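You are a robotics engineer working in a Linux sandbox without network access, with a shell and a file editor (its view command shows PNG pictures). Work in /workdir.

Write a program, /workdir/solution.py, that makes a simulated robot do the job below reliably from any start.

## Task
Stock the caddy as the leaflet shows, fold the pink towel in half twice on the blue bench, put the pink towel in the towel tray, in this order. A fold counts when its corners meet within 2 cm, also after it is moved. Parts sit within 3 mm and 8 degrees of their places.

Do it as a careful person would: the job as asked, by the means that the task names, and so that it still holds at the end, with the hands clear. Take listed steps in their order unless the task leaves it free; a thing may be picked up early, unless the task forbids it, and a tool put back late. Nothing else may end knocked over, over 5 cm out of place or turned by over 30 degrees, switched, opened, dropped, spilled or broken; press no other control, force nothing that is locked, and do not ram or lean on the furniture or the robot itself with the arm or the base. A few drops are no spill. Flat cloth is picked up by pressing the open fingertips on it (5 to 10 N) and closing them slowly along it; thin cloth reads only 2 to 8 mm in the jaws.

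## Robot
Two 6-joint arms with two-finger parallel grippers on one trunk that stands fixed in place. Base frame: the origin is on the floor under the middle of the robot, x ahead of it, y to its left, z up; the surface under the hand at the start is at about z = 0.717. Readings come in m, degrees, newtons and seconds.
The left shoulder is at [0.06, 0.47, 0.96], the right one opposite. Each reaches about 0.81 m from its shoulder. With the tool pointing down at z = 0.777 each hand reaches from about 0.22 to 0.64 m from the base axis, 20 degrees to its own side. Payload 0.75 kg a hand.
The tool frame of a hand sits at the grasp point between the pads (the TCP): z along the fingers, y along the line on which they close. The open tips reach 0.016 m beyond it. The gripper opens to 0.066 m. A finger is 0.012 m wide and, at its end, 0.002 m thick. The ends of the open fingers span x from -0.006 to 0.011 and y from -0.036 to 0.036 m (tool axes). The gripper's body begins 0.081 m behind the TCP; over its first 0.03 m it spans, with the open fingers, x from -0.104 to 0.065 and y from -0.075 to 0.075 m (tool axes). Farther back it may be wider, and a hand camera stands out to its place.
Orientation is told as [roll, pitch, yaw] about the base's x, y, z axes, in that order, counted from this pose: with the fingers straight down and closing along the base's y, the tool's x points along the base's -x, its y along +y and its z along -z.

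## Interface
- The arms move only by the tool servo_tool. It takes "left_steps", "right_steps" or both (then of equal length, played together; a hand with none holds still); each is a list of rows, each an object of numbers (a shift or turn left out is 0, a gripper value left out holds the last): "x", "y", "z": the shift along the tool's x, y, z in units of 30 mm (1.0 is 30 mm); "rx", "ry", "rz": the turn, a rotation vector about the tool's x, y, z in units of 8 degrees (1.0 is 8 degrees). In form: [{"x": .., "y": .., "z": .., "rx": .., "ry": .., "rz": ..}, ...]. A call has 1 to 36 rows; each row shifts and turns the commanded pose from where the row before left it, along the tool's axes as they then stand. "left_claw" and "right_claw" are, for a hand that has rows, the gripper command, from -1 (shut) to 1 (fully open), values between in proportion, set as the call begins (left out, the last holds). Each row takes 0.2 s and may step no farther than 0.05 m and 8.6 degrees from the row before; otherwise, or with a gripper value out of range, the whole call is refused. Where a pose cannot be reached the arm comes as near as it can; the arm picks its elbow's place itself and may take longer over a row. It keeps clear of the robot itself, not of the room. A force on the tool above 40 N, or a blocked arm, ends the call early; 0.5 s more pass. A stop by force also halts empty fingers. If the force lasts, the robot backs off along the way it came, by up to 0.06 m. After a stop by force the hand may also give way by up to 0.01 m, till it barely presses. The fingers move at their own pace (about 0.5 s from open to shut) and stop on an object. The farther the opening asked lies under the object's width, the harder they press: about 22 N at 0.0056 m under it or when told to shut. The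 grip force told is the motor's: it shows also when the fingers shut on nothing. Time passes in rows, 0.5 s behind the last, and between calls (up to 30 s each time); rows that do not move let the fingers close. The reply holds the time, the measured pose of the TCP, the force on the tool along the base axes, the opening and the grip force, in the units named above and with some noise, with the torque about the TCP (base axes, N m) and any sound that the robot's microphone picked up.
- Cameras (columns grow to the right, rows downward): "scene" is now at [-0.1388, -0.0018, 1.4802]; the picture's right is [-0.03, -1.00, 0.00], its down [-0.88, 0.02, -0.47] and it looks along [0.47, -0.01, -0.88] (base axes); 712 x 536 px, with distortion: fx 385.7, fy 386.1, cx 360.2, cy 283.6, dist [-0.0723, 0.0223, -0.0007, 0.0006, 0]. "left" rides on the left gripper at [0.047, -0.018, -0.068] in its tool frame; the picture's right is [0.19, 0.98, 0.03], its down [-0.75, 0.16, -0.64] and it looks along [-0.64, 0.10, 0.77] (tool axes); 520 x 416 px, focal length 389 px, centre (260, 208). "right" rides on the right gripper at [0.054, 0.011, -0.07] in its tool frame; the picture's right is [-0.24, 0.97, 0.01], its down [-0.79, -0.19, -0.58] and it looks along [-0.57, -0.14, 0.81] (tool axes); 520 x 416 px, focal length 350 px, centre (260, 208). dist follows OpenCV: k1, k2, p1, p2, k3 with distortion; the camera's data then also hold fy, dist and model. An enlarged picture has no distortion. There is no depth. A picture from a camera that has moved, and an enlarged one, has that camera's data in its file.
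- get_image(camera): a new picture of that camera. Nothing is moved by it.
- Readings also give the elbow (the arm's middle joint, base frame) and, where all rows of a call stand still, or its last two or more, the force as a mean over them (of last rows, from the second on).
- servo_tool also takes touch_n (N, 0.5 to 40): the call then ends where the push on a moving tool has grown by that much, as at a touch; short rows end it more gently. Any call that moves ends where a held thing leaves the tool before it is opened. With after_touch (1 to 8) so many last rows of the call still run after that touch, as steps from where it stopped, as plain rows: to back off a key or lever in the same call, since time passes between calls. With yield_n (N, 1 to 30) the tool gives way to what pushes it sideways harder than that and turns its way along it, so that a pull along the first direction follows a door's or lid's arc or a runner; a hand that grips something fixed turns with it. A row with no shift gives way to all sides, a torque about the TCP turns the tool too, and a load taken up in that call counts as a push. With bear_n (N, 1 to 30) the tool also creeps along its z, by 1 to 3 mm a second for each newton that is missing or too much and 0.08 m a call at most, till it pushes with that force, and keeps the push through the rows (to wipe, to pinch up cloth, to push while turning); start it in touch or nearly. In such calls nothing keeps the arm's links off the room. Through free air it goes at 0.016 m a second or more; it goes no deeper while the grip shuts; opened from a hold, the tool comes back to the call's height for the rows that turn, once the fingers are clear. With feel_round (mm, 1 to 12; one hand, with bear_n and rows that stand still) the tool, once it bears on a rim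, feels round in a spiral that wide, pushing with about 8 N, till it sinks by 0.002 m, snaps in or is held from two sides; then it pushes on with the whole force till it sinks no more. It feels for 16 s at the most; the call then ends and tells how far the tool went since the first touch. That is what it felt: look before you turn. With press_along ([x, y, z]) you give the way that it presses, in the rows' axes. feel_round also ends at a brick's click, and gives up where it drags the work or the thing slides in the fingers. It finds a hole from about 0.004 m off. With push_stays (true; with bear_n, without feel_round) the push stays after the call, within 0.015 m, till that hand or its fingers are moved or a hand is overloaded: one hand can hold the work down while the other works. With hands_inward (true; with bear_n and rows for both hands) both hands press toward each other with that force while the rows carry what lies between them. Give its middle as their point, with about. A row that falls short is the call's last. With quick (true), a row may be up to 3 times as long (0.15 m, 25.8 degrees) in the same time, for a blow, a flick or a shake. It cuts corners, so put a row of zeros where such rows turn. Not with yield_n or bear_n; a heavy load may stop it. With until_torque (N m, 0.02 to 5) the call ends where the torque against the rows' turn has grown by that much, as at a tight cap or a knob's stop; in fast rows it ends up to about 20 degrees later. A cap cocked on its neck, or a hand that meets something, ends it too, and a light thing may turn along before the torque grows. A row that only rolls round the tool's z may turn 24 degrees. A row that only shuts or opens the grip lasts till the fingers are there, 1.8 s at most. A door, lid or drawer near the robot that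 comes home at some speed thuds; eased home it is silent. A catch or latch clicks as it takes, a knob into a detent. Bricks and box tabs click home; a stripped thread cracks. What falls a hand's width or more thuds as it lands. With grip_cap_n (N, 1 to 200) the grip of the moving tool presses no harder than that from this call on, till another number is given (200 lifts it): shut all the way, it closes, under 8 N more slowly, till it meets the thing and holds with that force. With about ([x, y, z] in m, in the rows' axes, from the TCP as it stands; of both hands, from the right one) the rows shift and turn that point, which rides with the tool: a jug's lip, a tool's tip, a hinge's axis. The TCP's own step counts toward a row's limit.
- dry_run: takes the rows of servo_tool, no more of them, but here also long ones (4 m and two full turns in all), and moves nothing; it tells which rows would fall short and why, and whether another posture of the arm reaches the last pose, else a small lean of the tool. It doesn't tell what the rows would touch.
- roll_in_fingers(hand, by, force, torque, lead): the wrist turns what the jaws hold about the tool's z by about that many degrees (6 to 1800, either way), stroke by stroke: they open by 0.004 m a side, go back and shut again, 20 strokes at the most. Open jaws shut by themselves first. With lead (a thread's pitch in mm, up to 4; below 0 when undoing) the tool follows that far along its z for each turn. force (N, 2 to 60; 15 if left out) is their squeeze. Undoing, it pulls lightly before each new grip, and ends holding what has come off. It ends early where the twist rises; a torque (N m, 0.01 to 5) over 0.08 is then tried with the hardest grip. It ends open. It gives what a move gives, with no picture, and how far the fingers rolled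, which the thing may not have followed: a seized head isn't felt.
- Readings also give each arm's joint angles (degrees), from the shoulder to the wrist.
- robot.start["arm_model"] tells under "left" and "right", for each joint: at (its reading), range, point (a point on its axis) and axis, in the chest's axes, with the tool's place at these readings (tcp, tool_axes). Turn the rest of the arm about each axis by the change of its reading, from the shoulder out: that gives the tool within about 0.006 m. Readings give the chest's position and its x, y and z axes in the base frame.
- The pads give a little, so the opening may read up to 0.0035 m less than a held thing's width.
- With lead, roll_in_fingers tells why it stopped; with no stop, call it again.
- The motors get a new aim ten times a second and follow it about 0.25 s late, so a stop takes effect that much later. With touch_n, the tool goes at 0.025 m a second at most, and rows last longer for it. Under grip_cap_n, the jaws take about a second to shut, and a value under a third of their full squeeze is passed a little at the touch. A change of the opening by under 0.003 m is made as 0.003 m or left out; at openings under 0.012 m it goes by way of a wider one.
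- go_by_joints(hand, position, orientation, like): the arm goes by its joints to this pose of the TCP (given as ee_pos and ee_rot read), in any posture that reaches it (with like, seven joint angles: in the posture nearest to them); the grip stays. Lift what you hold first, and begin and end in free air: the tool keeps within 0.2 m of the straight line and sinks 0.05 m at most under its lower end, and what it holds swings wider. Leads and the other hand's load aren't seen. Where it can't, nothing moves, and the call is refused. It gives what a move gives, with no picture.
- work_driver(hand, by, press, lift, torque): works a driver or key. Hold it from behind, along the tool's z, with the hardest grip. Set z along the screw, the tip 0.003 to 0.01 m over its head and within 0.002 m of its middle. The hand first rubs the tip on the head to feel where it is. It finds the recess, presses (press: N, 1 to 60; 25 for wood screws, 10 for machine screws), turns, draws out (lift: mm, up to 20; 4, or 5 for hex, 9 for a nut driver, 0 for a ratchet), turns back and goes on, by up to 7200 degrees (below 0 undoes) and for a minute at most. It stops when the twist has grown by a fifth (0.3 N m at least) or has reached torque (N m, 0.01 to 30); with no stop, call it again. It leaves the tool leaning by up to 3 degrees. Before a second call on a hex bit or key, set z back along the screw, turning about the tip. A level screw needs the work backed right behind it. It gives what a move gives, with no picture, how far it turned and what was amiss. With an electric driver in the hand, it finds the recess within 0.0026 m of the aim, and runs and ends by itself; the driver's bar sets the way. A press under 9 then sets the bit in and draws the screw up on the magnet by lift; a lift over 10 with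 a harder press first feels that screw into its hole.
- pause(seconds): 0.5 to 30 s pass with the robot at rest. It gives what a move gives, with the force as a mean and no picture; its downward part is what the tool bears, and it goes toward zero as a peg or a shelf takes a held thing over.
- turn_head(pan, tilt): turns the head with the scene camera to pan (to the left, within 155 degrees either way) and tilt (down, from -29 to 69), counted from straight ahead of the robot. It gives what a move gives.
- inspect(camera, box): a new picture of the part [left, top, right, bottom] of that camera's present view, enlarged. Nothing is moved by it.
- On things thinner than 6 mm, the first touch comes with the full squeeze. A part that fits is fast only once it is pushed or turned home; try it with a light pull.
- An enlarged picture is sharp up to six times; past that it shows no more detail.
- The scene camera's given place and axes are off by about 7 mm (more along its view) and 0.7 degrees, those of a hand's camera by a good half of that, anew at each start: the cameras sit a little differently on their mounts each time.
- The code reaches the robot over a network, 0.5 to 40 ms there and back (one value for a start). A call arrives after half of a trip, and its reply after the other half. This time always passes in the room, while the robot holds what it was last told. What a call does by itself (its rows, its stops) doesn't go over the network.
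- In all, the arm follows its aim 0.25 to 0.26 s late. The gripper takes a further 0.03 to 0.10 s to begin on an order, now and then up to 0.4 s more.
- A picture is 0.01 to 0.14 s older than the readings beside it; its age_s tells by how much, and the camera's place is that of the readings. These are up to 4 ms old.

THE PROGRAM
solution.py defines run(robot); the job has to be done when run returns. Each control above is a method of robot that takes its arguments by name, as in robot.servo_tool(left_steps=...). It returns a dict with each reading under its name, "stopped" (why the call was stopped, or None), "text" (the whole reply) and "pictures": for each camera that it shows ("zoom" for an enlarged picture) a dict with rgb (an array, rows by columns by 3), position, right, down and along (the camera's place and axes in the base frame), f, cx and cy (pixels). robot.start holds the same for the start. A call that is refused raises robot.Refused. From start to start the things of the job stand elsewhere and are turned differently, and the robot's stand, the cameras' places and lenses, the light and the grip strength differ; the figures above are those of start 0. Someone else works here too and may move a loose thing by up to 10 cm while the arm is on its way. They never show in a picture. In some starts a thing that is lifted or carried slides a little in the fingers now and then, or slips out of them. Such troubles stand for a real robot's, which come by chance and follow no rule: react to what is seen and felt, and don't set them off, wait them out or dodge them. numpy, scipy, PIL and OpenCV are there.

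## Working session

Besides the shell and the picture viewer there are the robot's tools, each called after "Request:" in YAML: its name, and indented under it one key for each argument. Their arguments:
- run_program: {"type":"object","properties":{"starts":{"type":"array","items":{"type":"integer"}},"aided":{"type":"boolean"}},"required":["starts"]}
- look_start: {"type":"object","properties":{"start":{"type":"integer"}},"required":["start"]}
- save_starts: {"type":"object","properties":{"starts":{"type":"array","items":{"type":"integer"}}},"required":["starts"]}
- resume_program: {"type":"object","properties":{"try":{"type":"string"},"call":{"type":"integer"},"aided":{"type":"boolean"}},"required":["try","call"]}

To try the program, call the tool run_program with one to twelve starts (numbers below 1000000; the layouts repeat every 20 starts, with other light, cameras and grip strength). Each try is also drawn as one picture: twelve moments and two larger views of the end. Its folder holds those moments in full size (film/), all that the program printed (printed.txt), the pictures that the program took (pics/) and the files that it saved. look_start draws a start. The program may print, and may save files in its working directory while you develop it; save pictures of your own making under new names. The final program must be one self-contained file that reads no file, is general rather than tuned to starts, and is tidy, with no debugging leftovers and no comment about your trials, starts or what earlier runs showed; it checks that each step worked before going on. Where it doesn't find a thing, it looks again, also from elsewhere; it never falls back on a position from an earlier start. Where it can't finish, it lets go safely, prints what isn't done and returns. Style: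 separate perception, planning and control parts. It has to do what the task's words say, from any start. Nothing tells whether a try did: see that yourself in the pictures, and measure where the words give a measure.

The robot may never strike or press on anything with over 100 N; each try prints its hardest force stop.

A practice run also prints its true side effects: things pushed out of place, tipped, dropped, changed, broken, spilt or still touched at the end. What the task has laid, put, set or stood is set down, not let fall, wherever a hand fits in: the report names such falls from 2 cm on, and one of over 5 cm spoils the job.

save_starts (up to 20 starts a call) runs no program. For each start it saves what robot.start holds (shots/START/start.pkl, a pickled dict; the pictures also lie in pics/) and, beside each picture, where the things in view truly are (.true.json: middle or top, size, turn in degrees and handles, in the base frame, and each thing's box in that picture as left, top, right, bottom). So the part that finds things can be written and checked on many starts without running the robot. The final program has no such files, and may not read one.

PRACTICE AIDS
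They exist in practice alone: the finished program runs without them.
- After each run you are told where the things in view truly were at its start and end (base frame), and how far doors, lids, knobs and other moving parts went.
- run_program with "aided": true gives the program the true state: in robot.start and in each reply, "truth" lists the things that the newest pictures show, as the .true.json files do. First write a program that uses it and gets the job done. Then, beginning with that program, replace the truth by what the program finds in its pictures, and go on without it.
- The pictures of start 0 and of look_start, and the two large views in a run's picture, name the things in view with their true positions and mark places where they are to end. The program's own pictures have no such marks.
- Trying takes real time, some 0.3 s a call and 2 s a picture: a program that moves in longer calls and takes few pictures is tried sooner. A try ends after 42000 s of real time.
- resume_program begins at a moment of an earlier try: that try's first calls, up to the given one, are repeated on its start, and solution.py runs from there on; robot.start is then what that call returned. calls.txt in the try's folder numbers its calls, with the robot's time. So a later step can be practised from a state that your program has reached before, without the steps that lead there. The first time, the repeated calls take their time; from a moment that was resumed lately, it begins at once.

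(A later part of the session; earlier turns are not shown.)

Request:
run_program:
  starts: [0,2,14,16]
  aided: true

```text
start 0: the program ran to its end; ended at 82 s after 47 calls; force stops 0; side effects: hc towel is still touched; picture: runs/022_start0/film.png
truly, at the start (base frame, m): mouthwash beaker middle [0.434, 0.26, 0.76], turned -88.0 degrees; polish tub middle [0.4, 0.427, 0.746], turned 99.0 degrees; brushing timer middle [0.434, 0.386, 0.76], turned 143.0 degrees; microbrush tube middle [0.345, 0.469, 0.757], turned -87.0 degrees; mixing pot middle [0.302, 0.408, 0.743], turned -8.0 degrees; mixing pot middle [0.276, 0.317, 0.743], turned 96.0 degrees; varnish bottle middle [0.354, 0.378, 0.755], turned -130.0 degrees; varnish bottle middle [0.366, 0.258, 0.755], turned -88.0 degrees; floss dispenser middle [0.32, 0.334, 0.748], turned 26.0 degrees; pink towel middle [0.467, 0.018, 0.72], its own corners [[0.307, 0.171, 0.72], [0.315, -0.131, 0.721], [0.619, -0.129, 0.72], [0.611, 0.174, 0.72]], 100% lying open; blue bench top [0.592, 0.018, 0.717], turned -88.0 degrees; towel tray top [0.433, -0.288, 0.721], turned -81.0 degrees; hygiene set-up board middle [0.435, 0.347, 0.721], turned -88.0 degrees; hygiene caddy middle [0.541, 0.351, 0.737], turned -88.0 degrees; towel tray middle [0.433, -0.288, 0.728], turned -81.0 degrees
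truly, at the end (base frame, m): mouthwash beaker middle [0.434, 0.26, 0.76], turned -88.0 degrees; polish tub middle [0.4, 0.427, 0.746], turned 99.0 degrees; brushing timer middle [0.434, 0.386, 0.76], turned 143.0 degrees; microbrush tube middle [0.345, 0.469, 0.757], turned -87.0 degrees; mixing pot middle [0.302, 0.408, 0.743], turned -8.0 degrees; mixing pot middle [0.276, 0.317, 0.743], turned 96.0 degrees; varnish bottle middle [0.354, 0.378, 0.755], turned -130.0 degrees; varnish bottle middle [0.366, 0.258, 0.755], turned -88.0 degrees; floss dispenser middle [0.32, 0.334, 0.748], turned 26.0 degrees; pink towel middle [0.377, 0.014, 0.727], its own corners [[0.446, 0.164, 0.732], [0.441, -0.106, 0.765], [0.426, -0.128, 0.752], [0.449, 0.157, 0.72]], 49% lying open; blue bench top [0.592, 0.018, 0.717], turned -88.0 degrees; towel tray top [0.433, -0.288, 0.721], turned -81.0 degrees; towel tray middle [0.433, -0.288, 0.728], turned -81.0 degrees; hygiene set-up board middle [0.435, 0.347, 0.721], turned -88.0 degrees; hygiene caddy middle [0.541, 0.351, 0.737], turned -88.0 degrees; caddy leaflet middle [0.775, 0.05, 0.85], turned -94.0 degrees
the hand")
<run_path>.Failure: the towel is not in the hand

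start 2: the program ran to its end; ended at 92 s after 51 calls; force stops 0; side effects: hc towel is still touched; picture: runs/022_start2/film.png
truly, at the start (base frame, m): mouthwash beaker middle [0.462, 0.171, 0.756], turned -81.0 degrees; polish tub middle [0.42, 0.311, 0.741], turned -125.0 degrees; brushing timer middle [0.359, 0.335, 0.755], turned -26.0 degrees; microbrush tube middle [0.331, 0.201, 0.752], turned 96.0 degrees; mixing pot middle [0.278, 0.26, 0.738], turned 50.0 degrees; mixing pot middle [0.325, 0.126, 0.738], turned -14.0 degrees; varnish bottle middle [0.403, 0.24, 0.75], turned 178.0 degrees; varnish bottle middle [0.442, 0.253, 0.75], turned -169.0 degrees; floss dispenser middle [0.273, 0.335, 0.743], turned 2.0 degrees; pink towel middle [0.527, -0.074, 0.714], its own corners [[0.349, 0.058, 0.714], [0.394, -0.241, 0.715], [0.694, -0.202, 0.714], [0.65, 0.097, 0.714]], 100% lying open; blue bench top [0.651, -0.059, 0.712], turned -81.0 degrees; towel tray top [0.549, -0.36, 0.716], turned -98.0 degrees; hygiene set-up board middle [0.455, 0.249, 0.716], turned -81.0 degrees; hygiene caddy middle [0.573, 0.267, 0.732], turned -81.0 degrees
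truly, at the end (base frame, m): mouthwash beaker middle [0.462, 0.171, 0.756], turned -81.0 degrees; polish tub middle [0.42, 0.311, 0.741], turned -125.0 degrees; brushing timer middle [0.359, 0.335, 0.755], turned -26.0 degrees; microbrush tube middle [0.331, 0.201, 0.752], turned 96.0 degrees; mixing pot middle [0.278, 0.26, 0.738], turned 50.0 degrees; mixing pot middle [0.325, 0.126, 0.738], turned -14.0 degrees; varnish bottle middle [0.403, 0.24, 0.75], turned 178.0 degrees; varnish bottle middle [0.442, 0.253, 0.75], turned -169.0 degrees; floss dispenser middle [0.273, 0.335, 0.743], turned 2.0 degrees; pink towel middle [0.436, -0.061, 0.721], its own corners [[0.481, 0.097, 0.721], [0.511, -0.174, 0.755], [0.501, -0.194, 0.748], [0.487, 0.092, 0.714]], 49% lying open; blue bench top [0.651, -0.059, 0.712], turned -81.0 degrees; towel tray top [0.549, -0.36, 0.716], turned -98.0 degrees; towel tray middle [0.549, -0.36, 0.722], turned -98.0 degrees; caddy leaflet middle [0.854, -0.1, 0.852], turned -79.0 degrees; hygiene set-up board middle [0.455, 0.249, 0.716], turned -81.0 degrees; hygiene caddy middle [0.573, 0.267, 0.732], turned -81.0 degrees
the hand")
<run_path>.Failure: the towel is not in the hand

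start 14: the program ran to its end; ended at 171 s after 99 calls; force stops 0; side effects: none; picture: runs/022_start14/film.png
truly, at the start (base frame, m): mouthwash beaker middle [0.45, 0.255, 0.766], turned -83.0 degrees; polish tub middle [0.443, 0.421, 0.75], turned -3.0 degrees; brushing timer middle [0.421, 0.363, 0.765], turned 175.0 degrees; microbrush tube middle [0.369, 0.429, 0.762], turned 104.0 degrees; mixing pot middle [0.297, 0.424, 0.747], turned 100.0 degrees; mixing pot middle [0.335, 0.224, 0.747], turned 64.0 degrees; varnish bottle middle [0.344, 0.329, 0.76], turned 165.0 degrees; varnish bottle middle [0.377, 0.246, 0.76], turned -83.0 degrees; floss dispenser middle [0.288, 0.287, 0.752], turned 54.0 degrees; pink towel middle [0.505, 0.011, 0.722], its own corners [[0.332, 0.15, 0.722], [0.366, -0.151, 0.723], [0.668, -0.124, 0.722], [0.635, 0.177, 0.722]], 100% lying open; blue bench top [0.629, 0.02, 0.719], turned -83.0 degrees; towel tray top [0.567, -0.314, 0.723], turned -80.0 degrees; hygiene set-up board middle [0.446, 0.336, 0.723], turned -83.0 degrees; hygiene caddy middle [0.561, 0.349, 0.74], turned -83.0 degrees; towel tray middle [0.567, -0.314, 0.728], turned -80.0 degrees
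truly, at the end (base frame, m): mouthwash beaker middle [0.45, 0.255, 0.766], turned -83.0 degrees; polish tub middle [0.443, 0.421, 0.75], turned -3.0 degrees; brushing timer middle [0.421, 0.363, 0.765], turned 175.0 degrees; microbrush tube middle [0.369, 0.429, 0.762], turned 104.0 degrees; mixing pot middle [0.297, 0.424, 0.747], turned 100.0 degrees; mixing pot middle [0.335, 0.224, 0.747], turned 64.0 degrees; varnish bottle middle [0.344, 0.329, 0.76], turned 165.0 degrees; varnish bottle middle [0.377, 0.246, 0.76], turned -83.0 degrees; floss dispenser middle [0.288, 0.287, 0.752], turned 54.0 degrees; pink towel middle [0.56, -0.299, 0.735], its own corners [[0.612, -0.214, 0.731], [0.608, -0.216, 0.737], [0.608, -0.225, 0.743], [0.61, -0.209, 0.726]], 26% lying open; blue bench top [0.629, 0.02, 0.719], turned -83.0 degrees; towel tray top [0.567, -0.314, 0.723], turned -80.0 degrees; towel tray middle [0.567, -0.314, 0.728], turned -80.0 degrees; caddy leaflet middle [0.8, 0.022, 0.848], turned -84.0 degrees; hygiene set-up board middle [0.446, 0.336, 0.723], turned -83.0 degrees; hygiene caddy middle [0.561, 0.349, 0.74], turned -83.0 degrees

start 16: the program ran to its end; ended at 176 s after 101 calls; force stops 0; side effects: none; picture: runs/022_start16/film.png
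truly, at the start (base frame, m): mouthwash beaker middle [0.447, 0.243, 0.767], turned -92.0 degrees; polish tub middle [0.456, 0.429, 0.751], turned -87.0 degrees; brushing timer middle [0.401, 0.336, 0.765], turned 27.0 degrees; microbrush tube middle [0.4, 0.417, 0.762], turned -144.0 degrees; mixing pot middle [0.308, 0.429, 0.748], turned 29.0 degrees; mixing pot middle [0.318, 0.263, 0.748], turned -139.0 degrees; varnish bottle middle [0.354, 0.423, 0.76], turned -133.0 degrees; varnish bottle middle [0.356, 0.37, 0.76], turned 160.0 degrees; floss dispenser middle [0.303, 0.337, 0.753], turned 98.0 degrees; pink towel middle [0.463, -0.003, 0.725], its own corners [[0.314, 0.162, 0.725], [0.299, -0.14, 0.726], [0.602, -0.161, 0.725], [0.617, 0.141, 0.725]], 100% lying open; blue bench top [0.587, -0.013, 0.722], turned -92.0 degrees; towel tray top [0.434, -0.321, 0.726], turned -132.0 degrees; hygiene set-up board middle [0.456, 0.328, 0.726], turned -92.0 degrees; hygiene caddy middle [0.575, 0.323, 0.742], turned -92.0 degrees; towel tray middle [0.434, -0.321, 0.732], turned -132.0 degrees; caddy leaflet middle [0.743, -0.106, 0.862], turned -93.0 degrees
truly, at the end (base frame, m): mouthwash beaker middle [0.447, 0.243, 0.767], turned -92.0 degrees; polish tub middle [0.456, 0.429, 0.751], turned -87.0 degrees; brushing timer middle [0.401, 0.336, 0.765], turned 27.0 degrees; microbrush tube middle [0.4, 0.417, 0.762], turned -144.0 degrees; mixing pot middle [0.308, 0.429, 0.748], turned 29.0 degrees; mixing pot middle [0.318, 0.263, 0.748], turned -139.0 degrees; varnish bottle middle [0.354, 0.423, 0.76], turned -133.0 degrees; varnish bottle middle [0.356, 0.37, 0.76], turned 160.0 degrees; floss dispenser middle [0.303, 0.337, 0.753], turned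 98.0 degrees; pink towel middle [0.421, -0.287, 0.739], its own corners [[0.418, -0.191, 0.735], [0.415, -0.189, 0.757], [0.442, -0.197, 0.749], [0.417, -0.192, 0.729]], 27% lying open; blue bench top [0.587, -0.013, 0.722], turned -92.0 degrees; towel tray top [0.434, -0.321, 0.726], turned -132.0 degrees; towel tray middle [0.434, -0.321, 0.732], turned -132.0 degrees; caddy leaflet middle [0.743, -0.106, 0.862], turned -93.0 degrees; hygiene set-up board middle [0.456, 0.328, 0.726], turned -92.0 degrees; hygiene caddy middle [0.575, 0.323, 0.742], turned -92.0 degrees
```

```bash
cd /workdir && for s in 0 2 14 16; do echo == $s; cat runs/022_start$s/out.txt | grep -v -e 'held thing' -e survey -e corner -e wall -e ' edge'| cut -d' ' -f3- | cut -c1-130 | tr -d "'," ; done
```

```text
== 0
press [(8.6 [1 2 -1]) (4.3 [0 -1 -2])]
press [(8.7 [1 2 -1]) (7.9 [0 -1 -3])]
closed [(7.7 [3 2 -1]) (7.1 [2 -2 -3])]
gap [0.0046 0.0042]
far -2 3 [1 3 0]
far -7 4 [-2 3 0]
FOLD1 [[-3 8 15] [3 20 8]]
press [(9.9 [-3 -2 -3])]
closed [(13.1 [0 10 -3])]
gap [0.0062]
EXC <run_path>.Failure: the towel is not in the hand [(check_hold raise Failure("the towel is not in the h) (pinch self.
== 2
press [(13.1 [0 2 -2]) (5.6 [-2 0 -2])]
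press [(12.7 [0 2 -2]) (7.5 [-1 0 -2])]
closed [(10.9 [2 3 -2]) (10.1 [-1 1 -3])]
gap [0.0058 0.0058]
far -1 4 [1 3 0]
far -3 4 [-4 5 0]
FOLD1 [[-5 6 7] [1 19 7]]
press [(11.6 [-2 -1 -2])]
closed [(9.0 [4 13 -2])]
gap [0.006]
EXC <run_path>.Failure: the towel is not in the hand [(check_hold raise Failure("the towel is not in the h) (pinch self.
== 14
press [(6.2 [-2 2 -3]) (7.2 [-3 -3 -3])]
closed [(7.0 [-4 2 -3]) (8.1 [-1 -3 -3])]
gap [0.0046 0.0041]
far 0 4 [3 3 0]
far -5 3 [-3 1 0]
FOLD1 [[0 5 5] [5 19 9]]
press [(8.3 [-3 -1 -3])]
closed [(12.2 [1 10 -2])]
gap [0.013]
end [2 8] [-1 -1] [88 132 2]
FOLD2 (x [0 -7 -12] y [6 5 -3] xy 16 3d 22)
press [(8.1 [0 -1 -2])]
closed [(11.8 [7 17 1])]
gap [0.0089]
LAID (x [0 -3 -7] y [-4 -6 -14] xy 16 3d 23)
STROKE 0.018 (0.2 2) (x [1 -3 -6] y [-4 -6 -14] xy 15 3d 23) 1
STROKE 0.014 (1.1 2) (x [1 -3 -5] y [-5 -7 -15] xy 16 3d 23) 21
in tray [-7 -1 -3] -39
== 16
press [(8.9 [0 2 0]) (8.0 [-2 -2 -2])]
closed [(8.8 [0 1 0]) (9.0 [1 -3 -2])]
gap [0.0043 0.0039]
far 1 4 [-1 2 0]
far -1 3 [-5 2 0]
FOLD1 [[-4 7 15] [2 18 10]]
press [(9.7 [-1 -1 -1])]
closed [(9.4 [0 1 -1])]
gap [0.0112]
end [-4 2] [4 3] [85 141 3]
FOLD2 (x [0 1 3] y [6 4 -7] xy 13 3d 18)
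press [(9.3 [-1 -1 -1])]
closed [(13.3 [3 0 0])]
gap [0.0087]
LAID (x [0 3 4] y [0 -6 -39] xy 39 3d 42)
STROKE 0.018 (-1.0 0) (x [1 4 18] y [-1 -4 -35] xy 40 3d 43) 21
STROKE 0.014 (0.6 2) (x [1 0 17] y [0 4 -19] xy 28 3d 32) 2
in tray [9 6 -3] -8
```

```bash
cd /workdir && ls && wc -l src/*.py && cat build.sh devhook.py ex10.py && cat src/00_head.py src/05_models.py src/10_geometry.py
```

```text
__pycache__
an1.py
an2.py
an3.py
an4.py
an5.py
an6.py
build.sh
cache.py
calls.py
dev.py
devhook.py
ed.py
ex1.py
ex10.py
ex2.py
ex3.py
ex4.py
ex5.py
ex6.py
ex7.py
ex8.py
ex9.py
exbase.py
exc.py
exf1.py
exf2.py
lib.py
mont.py
pics
pics.py
plot.py
replay.py
ringdev.py
runs
shots
solution.py
src
start0
tl.py
tmp
   17 src/00_head.py
   89 src/05_models.py
  163 src/10_geometry.py
  104 src/20_view.py
  226 src/22_calib.py
  326 src/24_parts.py
  153 src/26_towel.py
  119 src/30_plan.py
   89 src/32_plan_towel.py
  185 src/40_control.py
  229 src/50_task.py
  222 src/52_folding.py
 1922 total
#!/bin/bash
# usage: build.sh [extra experiment file]
cd /workdir; cat src/*.py $1 devhook.py > solution.py; python3 -m py_compile solution.py

# ---- development hooks (not part of the final program)
import pickle, time, traceback
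np.set_printoptions(precision=4, suppress=True, linewidth=220, formatter={"float": lambda x: "%.3f" % x if abs(x) < 1 and _FINE[0] else "%.1f" % x})
_FINE = [False]
_OUT = []
_SPY = []
def note(*a):
    s = _SPY[0] if _SPY else None
    _OUT.append((f"[{len(s.calls)} {s.t:.0f}s] " if s else "") + " ".join("%.4g" % x if isinstance(x, (float, np.floating)) else str(x) for x in a).replace("\n", " "))
class Spy:
    def __init__(self, robot):
        self.r = robot; self.start = robot.start; self.Refused = robot.Refused; self.calls = []; self.t = 0; self.truth = robot.start.get("truth")
    def __getattr__(self, name):
        def call(**k):
            r = getattr(self.r, name)(**k)
            self.calls.append((name, k, r)); self.t = r.get("t", self.t); self.truth = r.get("truth") or self.truth
            if r.get("stopped") or "out of reach" in r["text"] or "sound" in r["text"]:
                note("!!", r.get("stopped"), {a: r[a] for a in r if "reach" in a or "sound" in a})
            return r
        return call
def true(name):
    return [t for t in (_SPY[0].truth or []) if t["name"] == name] if _SPY else []
_run = run
def run(robot):
    spy = Spy(robot); _SPY[:] = [spy]; del _OUT[:]; t0 = time.time(); c0 = time.process_time()
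    try:
        _run(spy)
    except Exception:
        note("EXC", traceback.format_exc().splitlines()[-1], [(f.name, f.line[:40]) for f in traceback.extract_tb(__import__("sys").exc_info()[2])[:1:-1]]); print(traceback.format_exc()[-60:])
    note("wall", time.time() - t0, "cpu", time.process_time() - c0)
    open("out.txt", "w").write("\n".join(_OUT) + "\n")
    pickle.dump(dict(start=robot.start, calls=spy.calls, keep=KEEP), open("log.pkl", "wb"))
KEEP = {}
def tc():
    t=true('pink towel')
    if t: KEEP['tc']=np.array(t[0]['own_corners'])+KEEP.get('off',0)
    return KEEP.get('tc',np.zeros((4,3))).copy()
def mm(x): return np.round(np.nan_to_num(np.asarray(x))*1e3).astype(int).tolist()
def gap4(X):
    c=tc();d=(c[[0,1,2]]-c[3])@np.array([X,np.cross(UP,X),UP]).T
    return 'x',mm(d[:,0]),'y',mm(d[:,1]),'xy',mm(max(np.linalg.norm((a-b)[:2]) for a in c for b in c)),'3d',mm(max(np.linalg.norm(a-b) for a in c for b in c))
def run(robot):
    rig,n,bench,off=cached(robot);L,R=rig.left,rig.right
    KEEP.update(zip(('lift','roll','gather','drag_roll'),{0:(.045,.04,(1,0),0),2:(.055,.04,(1,1),.6),14:(.045,.07,(1,1),0),16:(.045,.07,(0,0),.6)}[n]))
    F=Folding(rig,bench,[]);L.move(parking_pose(L.body))
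    F.cloth=F.survey(R,pinkness,[.47,0,0],.003);F.find_tray()
    F.fold_away();F.fold_left();F.put_in_tray()
"""Stock the hygiene caddy, fold the pink towel twice and lay it in the towel tray."""

from dataclasses import dataclass, replace
from functools import cached_property, lru_cache
from itertools import combinations, product

import cv2
import numpy as np
from scipy import ndimage
from scipy.optimize import least_squares
from scipy.spatial.transform import Rotation



class Failure(Exception):
    """A step of the job could not be done."""

# ======================================================================
# Shapes of the gripper and of the things (metres; the caddy and its
# parts share one scale, which is measured at each start)
# ======================================================================

# The point midway between the fingertips' ends, in the tool frame.
TIP = np.array([0.0033, 0.0, 0.0163])
# Sections of a finger: distance behind its end, x from and to, y from and to beyond the opening.
FINGER_SECTIONS = ((0.0, -0.0016, 0.0083, 0.0, 0.0018),
                   (0.041, -0.0160, 0.0240, 0.004, 0.0200),
                   (0.058, -0.0230, 0.0330, 0.006, 0.0260),
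                   (0.070, -0.0270, 0.0330, 0.007, 0.0270))
# Edges of a finger's outline as its camera sees it, with the finger on their one side.
FINGER_OUTLINE = (((0.0143, 0.0151, -0.0137), (0.0083, 0.00174, 0.0163)),
                  ((0.0083, -0.0001, 0.0163), (-0.0016, -0.0001, 0.0163)),
                  ((-0.0016, -0.0001, 0.0163), (-0.01213, 0.00284, -0.0137)))
FULL_OPENING = 0.066
# How far the joints' readings and a camera's told mount may be off.
JOINT_SPREAD = np.radians([1.0, 0.5, 0.5, 4.0, 1.5, 3.0])
MOUNT_SPREAD = np.array([0.004, 0.004, 0.005, 0.007, 0.007, 0.007])

# Pixels by which a soft lens widens a line.
BLUR_ALLOWANCE = 1.2
# Hue and its tolerance, in degrees.
HUES = {"blue": (220, 22), "green": (142, 28), "red": (2, 13), "yellow": (51, 13),
        "orange": (27, 11), "purple": (264, 22)}
# The grey to which a camera's picture of the board is balanced.
BOARD_GREY = np.array([125.0, 128.0, 130.0])
BOARD_THICKNESS = 0.008
CLOTH_THICKNESS = 0.004
TRAY_FLOOR, TRAY_RIM = 0.004, 0.019

# The caddy's frame: the middle of its top, x from its front to its back, y to its left.
CADDY_SIZE = np.array([0.120, 0.230, 0.024])
# Rings round the holes: colour, x, y, radius.
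RINGS = (("blue", 0.02381, 0.07878, 0.02806), ("green", 0.02742, 0.01459, 0.02306),
         ("red", 0.02994, -0.03959, 0.01756), ("yellow", 0.03037, -0.08676, 0.01405),
         ("orange", -0.03505, 0.04113, 0.01557), ("orange", -0.03468, 0.00097, 0.01557),
         ("purple", -0.03229, -0.04218, 0.01907), ("purple", -0.03187, -0.08835, 0.01907))
RING_CENTRES = np.array([[x, y, 0.0] for _, x, y, _ in RINGS])
HOLES = (*(ring[:3] for ring in RINGS), ("white", -0.03845, 0.08526))
HOLE_DEPTH = 0.016


@dataclass(frozen=True)
class Kind:
    """A kind of part.

    Its profile runs from the foot up: height and radius in millimetres, and what the side
    shows below that height. The radius is laid round a core rectangle with these half sides."""
    name: str
    colour: str
    count: int
    grip_height: float
    profile: tuple
    core: tuple = (0, 0)
    bore: float = 0

    @property
    def radius(self):
        return self.profile[2][1]


PAINT, LABEL, GLASS = 1, 0, 2
TUB = Kind("polish tub", "green", 1, 29, (
    (0, 18.5, PAINT), (1.3, 19.8, PAINT), (7.5, 20.2, PAINT), (25.3, 20.2, LABEL),
    (40.6, 19.8, PAINT), (42, 18.5, PAINT)))
BEAKER = Kind("mouthwash beaker", "blue", 1, 56, (
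    (0, 23.5, PAINT), (1.5, 25, PAINT), (72, 25, PAINT)), bore=23)
TUBE = Kind("microbrush tube", "yellow", 1, 48, (
    (0, 9.5, PAINT), (1.4, 11, PAINT), (19.4, 11.2, PAINT), (43.6, 11.2, LABEL),
    (62.5, 10.9, PAINT), (64, 9.5, PAINT)))
TIMER = Kind("brushing timer", "red", 1, 57, (
    (0, 13.5, PAINT), (1, 14.5, PAINT), (8.4, 14.5, PAINT), (35, 14.5, GLASS),
    (61.6, 14.5, LABEL), (68.2, 14.5, PAINT), (70, 13, PAINT)))
BOTTLE = Kind("varnish bottle", "orange", 2, 35, (
    (0, 11, PAINT), (1.3, 12.2, PAINT), (9.7, 12.6, PAINT), (29, 12.6, LABEL), (41.1, 12.3, PAINT),
    (43, 11.2, PAINT), (43, 8.4, PAINT), (58.2, 8.4, PAINT), (60, 6.6, PAINT)))
FLOSS = Kind("floss dispenser", "white", 1, 32, (
    (0, 1, PAINT), (2, 2.5, PAINT), (44.3, 2.5, PAINT), (46, 1.2, PAINT)), core=(6.5, 17.5))
POT = Kind("mixing pot", "purple", 2, 26, (
    (0, 14.5, PAINT), (1.2, 16, PAINT), (36, 16, PAINT)), bore=14)
LEAFLET_STEPS = ((TUB, BEAKER), (TUBE, TIMER), (BOTTLE, FLOSS), (POT,))
KINDS = {kind.colour: kind for step in LEAFLET_STEPS for kind in step}

# Roughly the bench's height, as the task tells it; only a first guess for the search.
TOLD_BENCH_HEIGHT = 0.717


# ======================================================================
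# Geometry and kinematics
# ======================================================================

UP = np.array([0.0, 0.0, 1.0])
FINGERS_DOWN = np.diag([-1.0, 1.0, -1.0])


def unit(v):
    v = np.asarray(v, float)
    return v / np.maximum(np.linalg.norm(v, axis=-1, keepdims=True), 1e-12)


def wrap(angle, period=2 * np.pi):
    return (angle + period / 2) % period - period / 2


def heading(angle):
    return np.array([np.cos(angle), np.sin(angle), 0.0])


def bearing(v):
    return float(np.arctan2(v[1], v[0]))


def flat_distance(a, b):
    return float(np.hypot(a[0] - b[0], a[1] - b[1]))


def turn(rotvec):
    return cv2.Rodrigues(np.asarray(rotvec, float))[0]


def rotvec(rotation):
    return Rotation.from_matrix(rotation).as_rotvec()


def pose(position, rotation=np.eye(3)):
    T = np.eye(4)
    T[:3, :3], T[:3, 3] = rotation, position
    return T


def twist(six):
    return pose(six[:3], turn(six[3:6]))


def inverse(T):
    return pose(-T[:3, :3].T @ T[:3, 3], T[:3, :3].T)


def apply(T, points):
    return np.asarray(points, float) @ T[:3, :3].T + T[:3, 3]


def shifted(T, by):
    return pose(T[:3, 3] + by, T[:3, :3])


def yaw_of(T):
    """The turn of a hand about the vertical, read from its closing line."""
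    return float(np.arctan2(-T[0, 1], T[1, 1]))


def between(A, B, share):
    """A hand pose on the way from A to B; the wrist never turns through the back."""
    yaw_a, yaw_b = yaw_of(A), yaw_of(B)
    tilt_a, tilt_b = turn(-UP * yaw_a) @ A[:3, :3], turn(-UP * yaw_b) @ B[:3, :3]
    tilt = tilt_a @ turn(share * rotvec(tilt_a.T @ tilt_b))
    return pose(A[:3, 3] + share * (B[:3, 3] - A[:3, 3]),
                turn(UP * (yaw_a + share * (yaw_b - yaw_a))) @ tilt)


def hand_rotation(yaw, lean=0.0):
    """Fingers down, turned by yaw, their tips leaning ahead about the closing line."""
    return turn(UP * yaw) @ turn([0.0, -lean, 0.0]) @ FINGERS_DOWN


def circle(count):
    a = np.arange(count) * 2 * np.pi / count
    return np.stack([np.cos(a), np.sin(a), 0 * a], -1)


class Chain:
    """The six joints of one arm, from the robot's own arm model."""

    def __init__(self, model, chest):
        self.used = [i for i, axis in enumerate(model["axis"]) if np.any(axis)]
        self.axes = unit(np.array(model["axis"])[self.used]) @ chest[:3, :3].T
        self.points = apply(chest, np.array(model["point"])[self.used])
        self.home = np.radians(model["at"])[self.used]
        self.limits = np.radians(model["range"])[self.used]
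        tool = Rotation.from_matrix(np.array(model["tool_axes"]).T).as_matrix()
        self.tool = chest @ pose(model["tcp"], tool)
        self.shoulder = self.points[1]
        self.wrist_in_tool = apply(inverse(self.tool), self.points[4])
        self.stretch = (np.linalg.norm(self.points[2] - self.points[1])
                        + np.linalg.norm(self.points[4] - self.points[2]))

    def forward(self, q, jacobian=False):
        R, p = np.eye(3), np.zeros(3)
        axes, points = [], []
        for axis, point, angle in zip(self.axes, self.points, q - self.home):
            axes.append(R @ axis)
            points.append(R @ point + p)
            R = R @ turn(axis * angle)
            p = points[-1] - R @ point
        T = pose(p, R) @ self.tool
        if not jacobian:
            return T
        return T, np.vstack([np.cross(axes, T[:3, 3] - np.array(points)).T, np.array(axes).T])

    def solve(self, T, seed):
        q = np.array(seed, float)
        for _ in range(60):
            now, J = self.forward(q, True)
            error = np.r_[T[:3, 3] - now[:3, 3], rotvec(T[:3, :3] @ now[:3, :3].T)]
            if np.abs(error).max() < 2e-6:
                break
            step = np.linalg.solve(J.T @ J + 1e-6 * np.eye(6), J.T @ error)
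            q += step * min(1.0, 0.3 / np.abs(step).max())
        return q

    def spare_reach(self, T):
        """How much farther the wrist could be from the shoulder at this tool pose."""
        return self.stretch - np.linalg.norm(apply(T, self.wrist_in_tool) - self.shoulder)


class Body:
    """An arm as it truly is: its chain, its joints' offsets and its camera's mount."""

    def __init__(self, chain, told_mount):
        self.chain = chain
        self.told_mount = told_mount
        self.errors = np.zeros(12)

    def mount(self, errors=None):
        return self.told_mount @ twist((self.errors if errors is None else errors)[6:])

    def tool(self, joints, errors=None):
        return self.chain.forward(joints + (self.errors if errors is None else errors)[:6])

    def joints_for(self, T, seed):
        return self.chain.solve(T, seed + self.errors[:6]) - self.errors[:6]

    def reaches(self, T, spare=0.02):
        if self.chain.spare_reach(T) < spare:
            return False
        q = self.joints_for(between(self.chain.tool, T, 0.5), self.chain.home)
        q = self.joints_for(T, q)
        inside = np.minimum(q - self.chain.limits[:, 0], self.chain.limits[:, 1] - q)
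        return inside.min() > np.radians(3) and np.linalg.norm(self.tool(q) - T) < 1e-3


def finger_corners(opening, side):
    """Corners of one wedge-shaped finger's hull, in the tool frame."""
    corners = []
    for back, x_low, x_high, inner, outer in FINGER_SECTIONS:
        corners += [[x, side * (opening / 2 + y), TIP[2] - back]
                    for x in (x_low, x_high) for y in (inner, outer)]
    return np.array(corners)
```

```bash
cd /workdir && cat src/40_control.py src/32_plan_towel.py
```

```text
# ======================================================================
# Control
# ======================================================================

# Friction: a joint trails its command by its play, which grows with each metre that the arm
# is stretched out; so does the shoulder's droop.
PLAY = np.radians([0.25, 0.2, 0.4, 0.15, 0.15, 0.15])
PLAY_PER_METRE = np.radians([0.0, 1.0, 0.0, 0.0, 0.0, 0.0])
DROOP_PER_METRE = np.radians([0.0, -1.2, 0.0, 0.0, 0.0, 0.0])
# The share of a joint's miss that is added to its later commands.
LEARNING = np.array([0.6, 0.7, 0.7, 0.4, 0.4, 0.4])
# Newton metres that a joint gives for each radian by which its command leads it.
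STIFFNESS = np.array([43.0, 265.0, 227.0, 10.0, 37.0, 10.0])
MOST_ROWS = 36


class Arm:
    """One arm. Poses given to it and by it are true ones, as far as it is calibrated."""

    def __init__(self, rig, side):
        self.rig, self.side = rig, side
        start = rig.robot.start
        chest = pose(start["chest position"],
                     Rotation.from_matrix(np.array(start["chest axes"]).T).as_matrix())
        self.body = Body(Chain(start["arm_model"][side], chest),
                         inverse(self.reading()) @ told_camera(start["pictures"][side]))
        self.command = self.reading()
        self.bias = np.zeros(6)
        self.balance = np.ones(3)

    def read(self, name):
        return self.rig.state[f"{self.side}_{name}"]

    def reading(self):
        rotation = Rotation.from_euler("xyz", self.read("ee_rot"), degrees=True).as_matrix()
        return pose(self.read("ee_pos"), rotation @ FINGERS_DOWN)

    def joints(self):
        chain = self.body.chain
        return chain.solve(self.reading(), np.radians(self.read("joint angles"))[chain.used])

    def where(self):
        return self.body.tool(self.joints())

    def opening(self):
        return self.read("finger_gap")

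    def view_of(self, picture):
        return View(picture, self.body, self.joints(), self.opening(), self.balance)

    def look(self):
        return self.view_of(self.rig.robot.get_image(camera=self.side)["pictures"][self.side])

    def friction(self, T):
        """Each joint's play with the hand at this pose, and the middle of that play."""
        stretch = flat_distance(T[:3, 3], self.body.chain.shoulder)
        return PLAY + PLAY_PER_METRE * stretch, self.bias + DROOP_PER_METRE * stretch

    def give(self, joints):
        """How far the joints' commands lead them for each newton with which the tips push down."""
        tool, J = self.body.chain.forward(joints + self.body.errors[:6], jacobian=True)
        return J.T @ np.r_[-UP, np.cross(tool[:3, :3] @ TIP, -UP)] / STIFFNESS

    def commands_for(self, path, push=0.0):
        """Commanded poses that take the hand along a path, leading each joint by its play and
        by what it takes to push down with so many newtons."""
        q = self.joints()
        lead = self.body.chain.solve(self.command, q) - q - self.friction(self.command)[1]
        commands = []
        for T in path:
            before, q = q, self.body.joints_for(T, q)
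            play, middle = self.friction(T)
            lead = np.clip(np.clip(lead, -play, play) + 5 * (q - before), -play, play)
            commands.append(self.body.chain.forward(q + middle + lead + push * self.give(q)))
        return commands

    def harder(self, newtons):
        """The command with which the tips push down by so many newtons more."""
        q = self.joints()
        return self.body.chain.forward(self.body.chain.solve(self.command, q) + newtons * self.give(q))

    def learn(self, target):
        q = self.joints()
        miss = np.clip(self.body.joints_for(target, q) - q, -0.012, 0.012)
        self.bias = self.bias + LEARNING * miss

    def move(self, *stops, **options):
        """Goes through the stops in straight lines; False if the move was cut short."""
        return self.rig.move({self: stops}, **options)

    def grip(self, opening, rest=2, **options):
        return self.rig.grip([self], opening, rest, **options)

    def miss(self, target, point):
        """How far a point of the tool is beside its target, and how far above it."""
        error = apply(self.where(), point) - apply(target, point)
        return float(np.hypot(*error[:2])), float(error[2])

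    def press(self, target, point):
        """Goes gently down to a target that may be blocked; how far above it the hand stays."""
        self.move(target, speed=0.03, free=False)
        short = self.miss(target, point)[1]
        self.learn(shifted(target, UP * short))
        return short

    def lower(self, target, heights):
        """Comes down over a target in stages, each of which corrects the one before."""
        return all(self.move(shifted(target, UP * height), speed=0.03 + 1.5 * (height - heights[-1]))
                   for height in heights)


def rows_for(A, B, speed):
    swing = 4 * np.linalg.norm(rotvec(A[:3, :3].T @ between(A, B, 0.25)[:3, :3]))
    return max(np.linalg.norm(B[:3, 3] - A[:3, 3]) / (0.2 * speed), swing / np.radians(6.5), 1)


def trace_paths(ways, speed):
    """For each list of stops the poses, one for each row, along straight lines through them."""
    legs = [list(zip(stops, stops[1:])) for stops in ways]
    counts = np.ceil(np.max([[rows_for(A, B, speed) for A, B in way] for way in legs], 0)).astype(int)
    return [[between(A, B, (k + 1) / rows) for (A, B), rows in zip(way, counts) for k in range(rows)]
            for way in legs]


def row_between(A, B):
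    step = inverse(A) @ B
    values = np.r_[step[:3, 3] / 0.03, np.degrees(rotvec(step[:3, :3])) / 8]
    return dict(zip(("x", "y", "z", "rx", "ry", "rz"), map(float, values)))


def rows_needed(A, B):
    step = inverse(A) @ B
    return int(max(np.linalg.norm(step[:3, 3]) / 0.048,
                   np.linalg.norm(rotvec(step[:3, :3])) / np.radians(8.3))) + 1


class Rig:
    """The robot with both arms and its newest readings."""

    def __init__(self, robot):
        self.robot, self.state = robot, robot.start
        self.left, self.right = Arm(self, "left"), Arm(self, "right")

    def move(self, stops, speed=0.17, rest=1, opening=None, pushes=None, free=True, **options):
        """Takes each arm through its stops, all in the same time; False if that was cut short."""
        arms = list(stops)
        paths = trace_paths([[arm.where(), *stops[arm]] for arm in arms], speed)
        whole = self.play({arm: arm.commands_for(path + path[-1:] * rest, pushes[arm] if pushes else 0.0)
                           for arm, path in zip(arms, paths)}, opening, **options)
        if whole and free and not pushes:
            for arm in arms:
                arm.learn(stops[arm][-1])
        return whole

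    def grip(self, arms, opening, rest=2, **options):
        return self.play({arm: [arm.command] * rest for arm in arms}, opening, **options)

    def play(self, commands, opening, **options):
        """Plays equally long lists of commanded poses; False if that was cut short."""
        arms = list(commands)
        steps, last = [], [arm.command for arm in arms]
        for poses in zip(*commands.values()):
            count = max(rows_needed(A, B) for A, B in zip(last, poses))
            steps += [[between(A, B, (k + 1) / count) for A, B in zip(last, poses)]
                      for k in range(count)]
            last = poses
        return all(self._call(arms, steps[first:first + MOST_ROWS], opening, options)
                   for first in range(0, len(steps), MOST_ROWS))

    def _call(self, arms, steps, opening, options):
        call = dict(options)
        for arm, poses in zip(arms, zip(*steps)):
            call[f"{arm.side}_steps"] = [row_between(A, B)
                                         for A, B in zip((arm.command, *poses), poses)]
            if opening is not None:
                call[f"{arm.side}_claw"] = float(2 * np.clip(opening / FULL_OPENING, 0, 1) - 1)
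        self.state = self.robot.servo_tool(**call)
        whole = not self.state["stopped"] and "out of reach" not in self.state["text"]
        for arm, last in zip(arms, steps[-1]):
            arm.command = last
            if not whole:
                arm.command, arm.bias = arm.reading(), np.zeros(6)
        return whole



# ======================================================================
# Planning: the folds and the way into the tray
# ======================================================================

@dataclass(frozen=True)
class Pinch:
    """How an edge of the towel is pinched up: the opening, how far inside the edge the hand stands,
    the pressed layers' height, the press in newtons, and the least gap that tells a whole hold."""
    opening: float
    inset: float
    height: float
    press: float
    least_gap: float

    @property
    def flap(self):
        """The length of cloth that is gathered between the fingers."""
        return self.inset + self.opening / 2


CORNER_PINCH = Pinch(0.050, 0.018, 0.004, 7.0, 0.002)
END_PINCH = Pinch(0.050, 0.025, 0.005, 9.0, 0.0068)
SPINE_PINCH = Pinch(0.066, 0.020, 0.009, 8.0, 0.0068)
# How far from the towel's side its corners are pinched.
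CORNER_MARGIN = 0.014
# The first fold lays the upper layer this far to the left: as the inner layer of the second fold
# it has the shorter way round, and would else stand out at the other end.
LAYER_LEAD = 0.008


def tips_at(point, yaw):
    rotation = hand_rotation(yaw)
    return pose(point - rotation @ TIP, rotation)


def at_height(point, height):
    return np.array([point[0], point[1], height])


def tilted(T, rotation_vector):
    """The hand's pose, turned about its fingertips."""
    tips = apply(T, TIP)
    return pose(tips, turn(rotation_vector)) @ pose(-tips) @ T


def reaching(body, T, level=False):
    """The pose, its fingers leaning out as little as the arm needs to reach it.

    If the tips are to stay level, they lean only about their closing line."""
    axis = np.cross(heading(bearing(T[:3, 3] - body.chain.shoulder)), UP)
    if level:
        axis = T[:3, 1] * np.sign(T[:3, 1] @ axis)
    for lean in np.radians(np.arange(0, 46, 3)):
        if body.reaches(tilted(T, axis * lean)):
            return tilted(T, axis * lean)
    raise Failure("a place is out of reach")


def fold_way(body, end, yaw, way, stations):
    """Hand poses that bring the fingertips to the end of a fold that goes this way.

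    Each station tells how far they are short of the end, and how far above it."""
    return [reaching(body, tips_at(end - short * way + UP * above, yaw)) for short, above in stations]


def margin_clear_of(tray, corner, ahead, inward):
    """How far from its side a corner has to be pinched for the fingers to miss the tray."""
    line = corner + np.linspace(-0.01, CORNER_PINCH.flap, 8)[:, None] * ahead
    for margin in np.arange(CORNER_MARGIN, 0.1, 0.004):
        if tray.distance_to(line + margin * inward).min() > 0.017:
            break
    return margin


def shift_clear_of(tray, cloth):
    """How far the towel has to go to the left for its near half to lie clear of the tray."""
    side = apply(cloth.frame, [[x, -cloth.size[1] / 2, 0] for x in np.linspace(-0.17, 0.01, 20)])
    return float(np.clip(0.02 - tray.distance_to(side).min(), 0.0, 0.05))


def way_into_tray(body, bundle, tray, floor, lift=0.06):
    """Hand poses that draw the folded towel by its spine over the rim, to lie square in the tray."""
    straight = bearing(tray.middle - bundle.middle) + np.pi / 2
    yaw = straight + wrap(tray.yaw - straight, np.pi / 2)
    way = heading(yaw - np.pi / 2)
    end = at_height(tray.middle, floor) + 0.04 * way
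    return fold_way(body, end, yaw, way, ((0.08, lift), (0.02, 0.04), (0.0, 0.025)))
```

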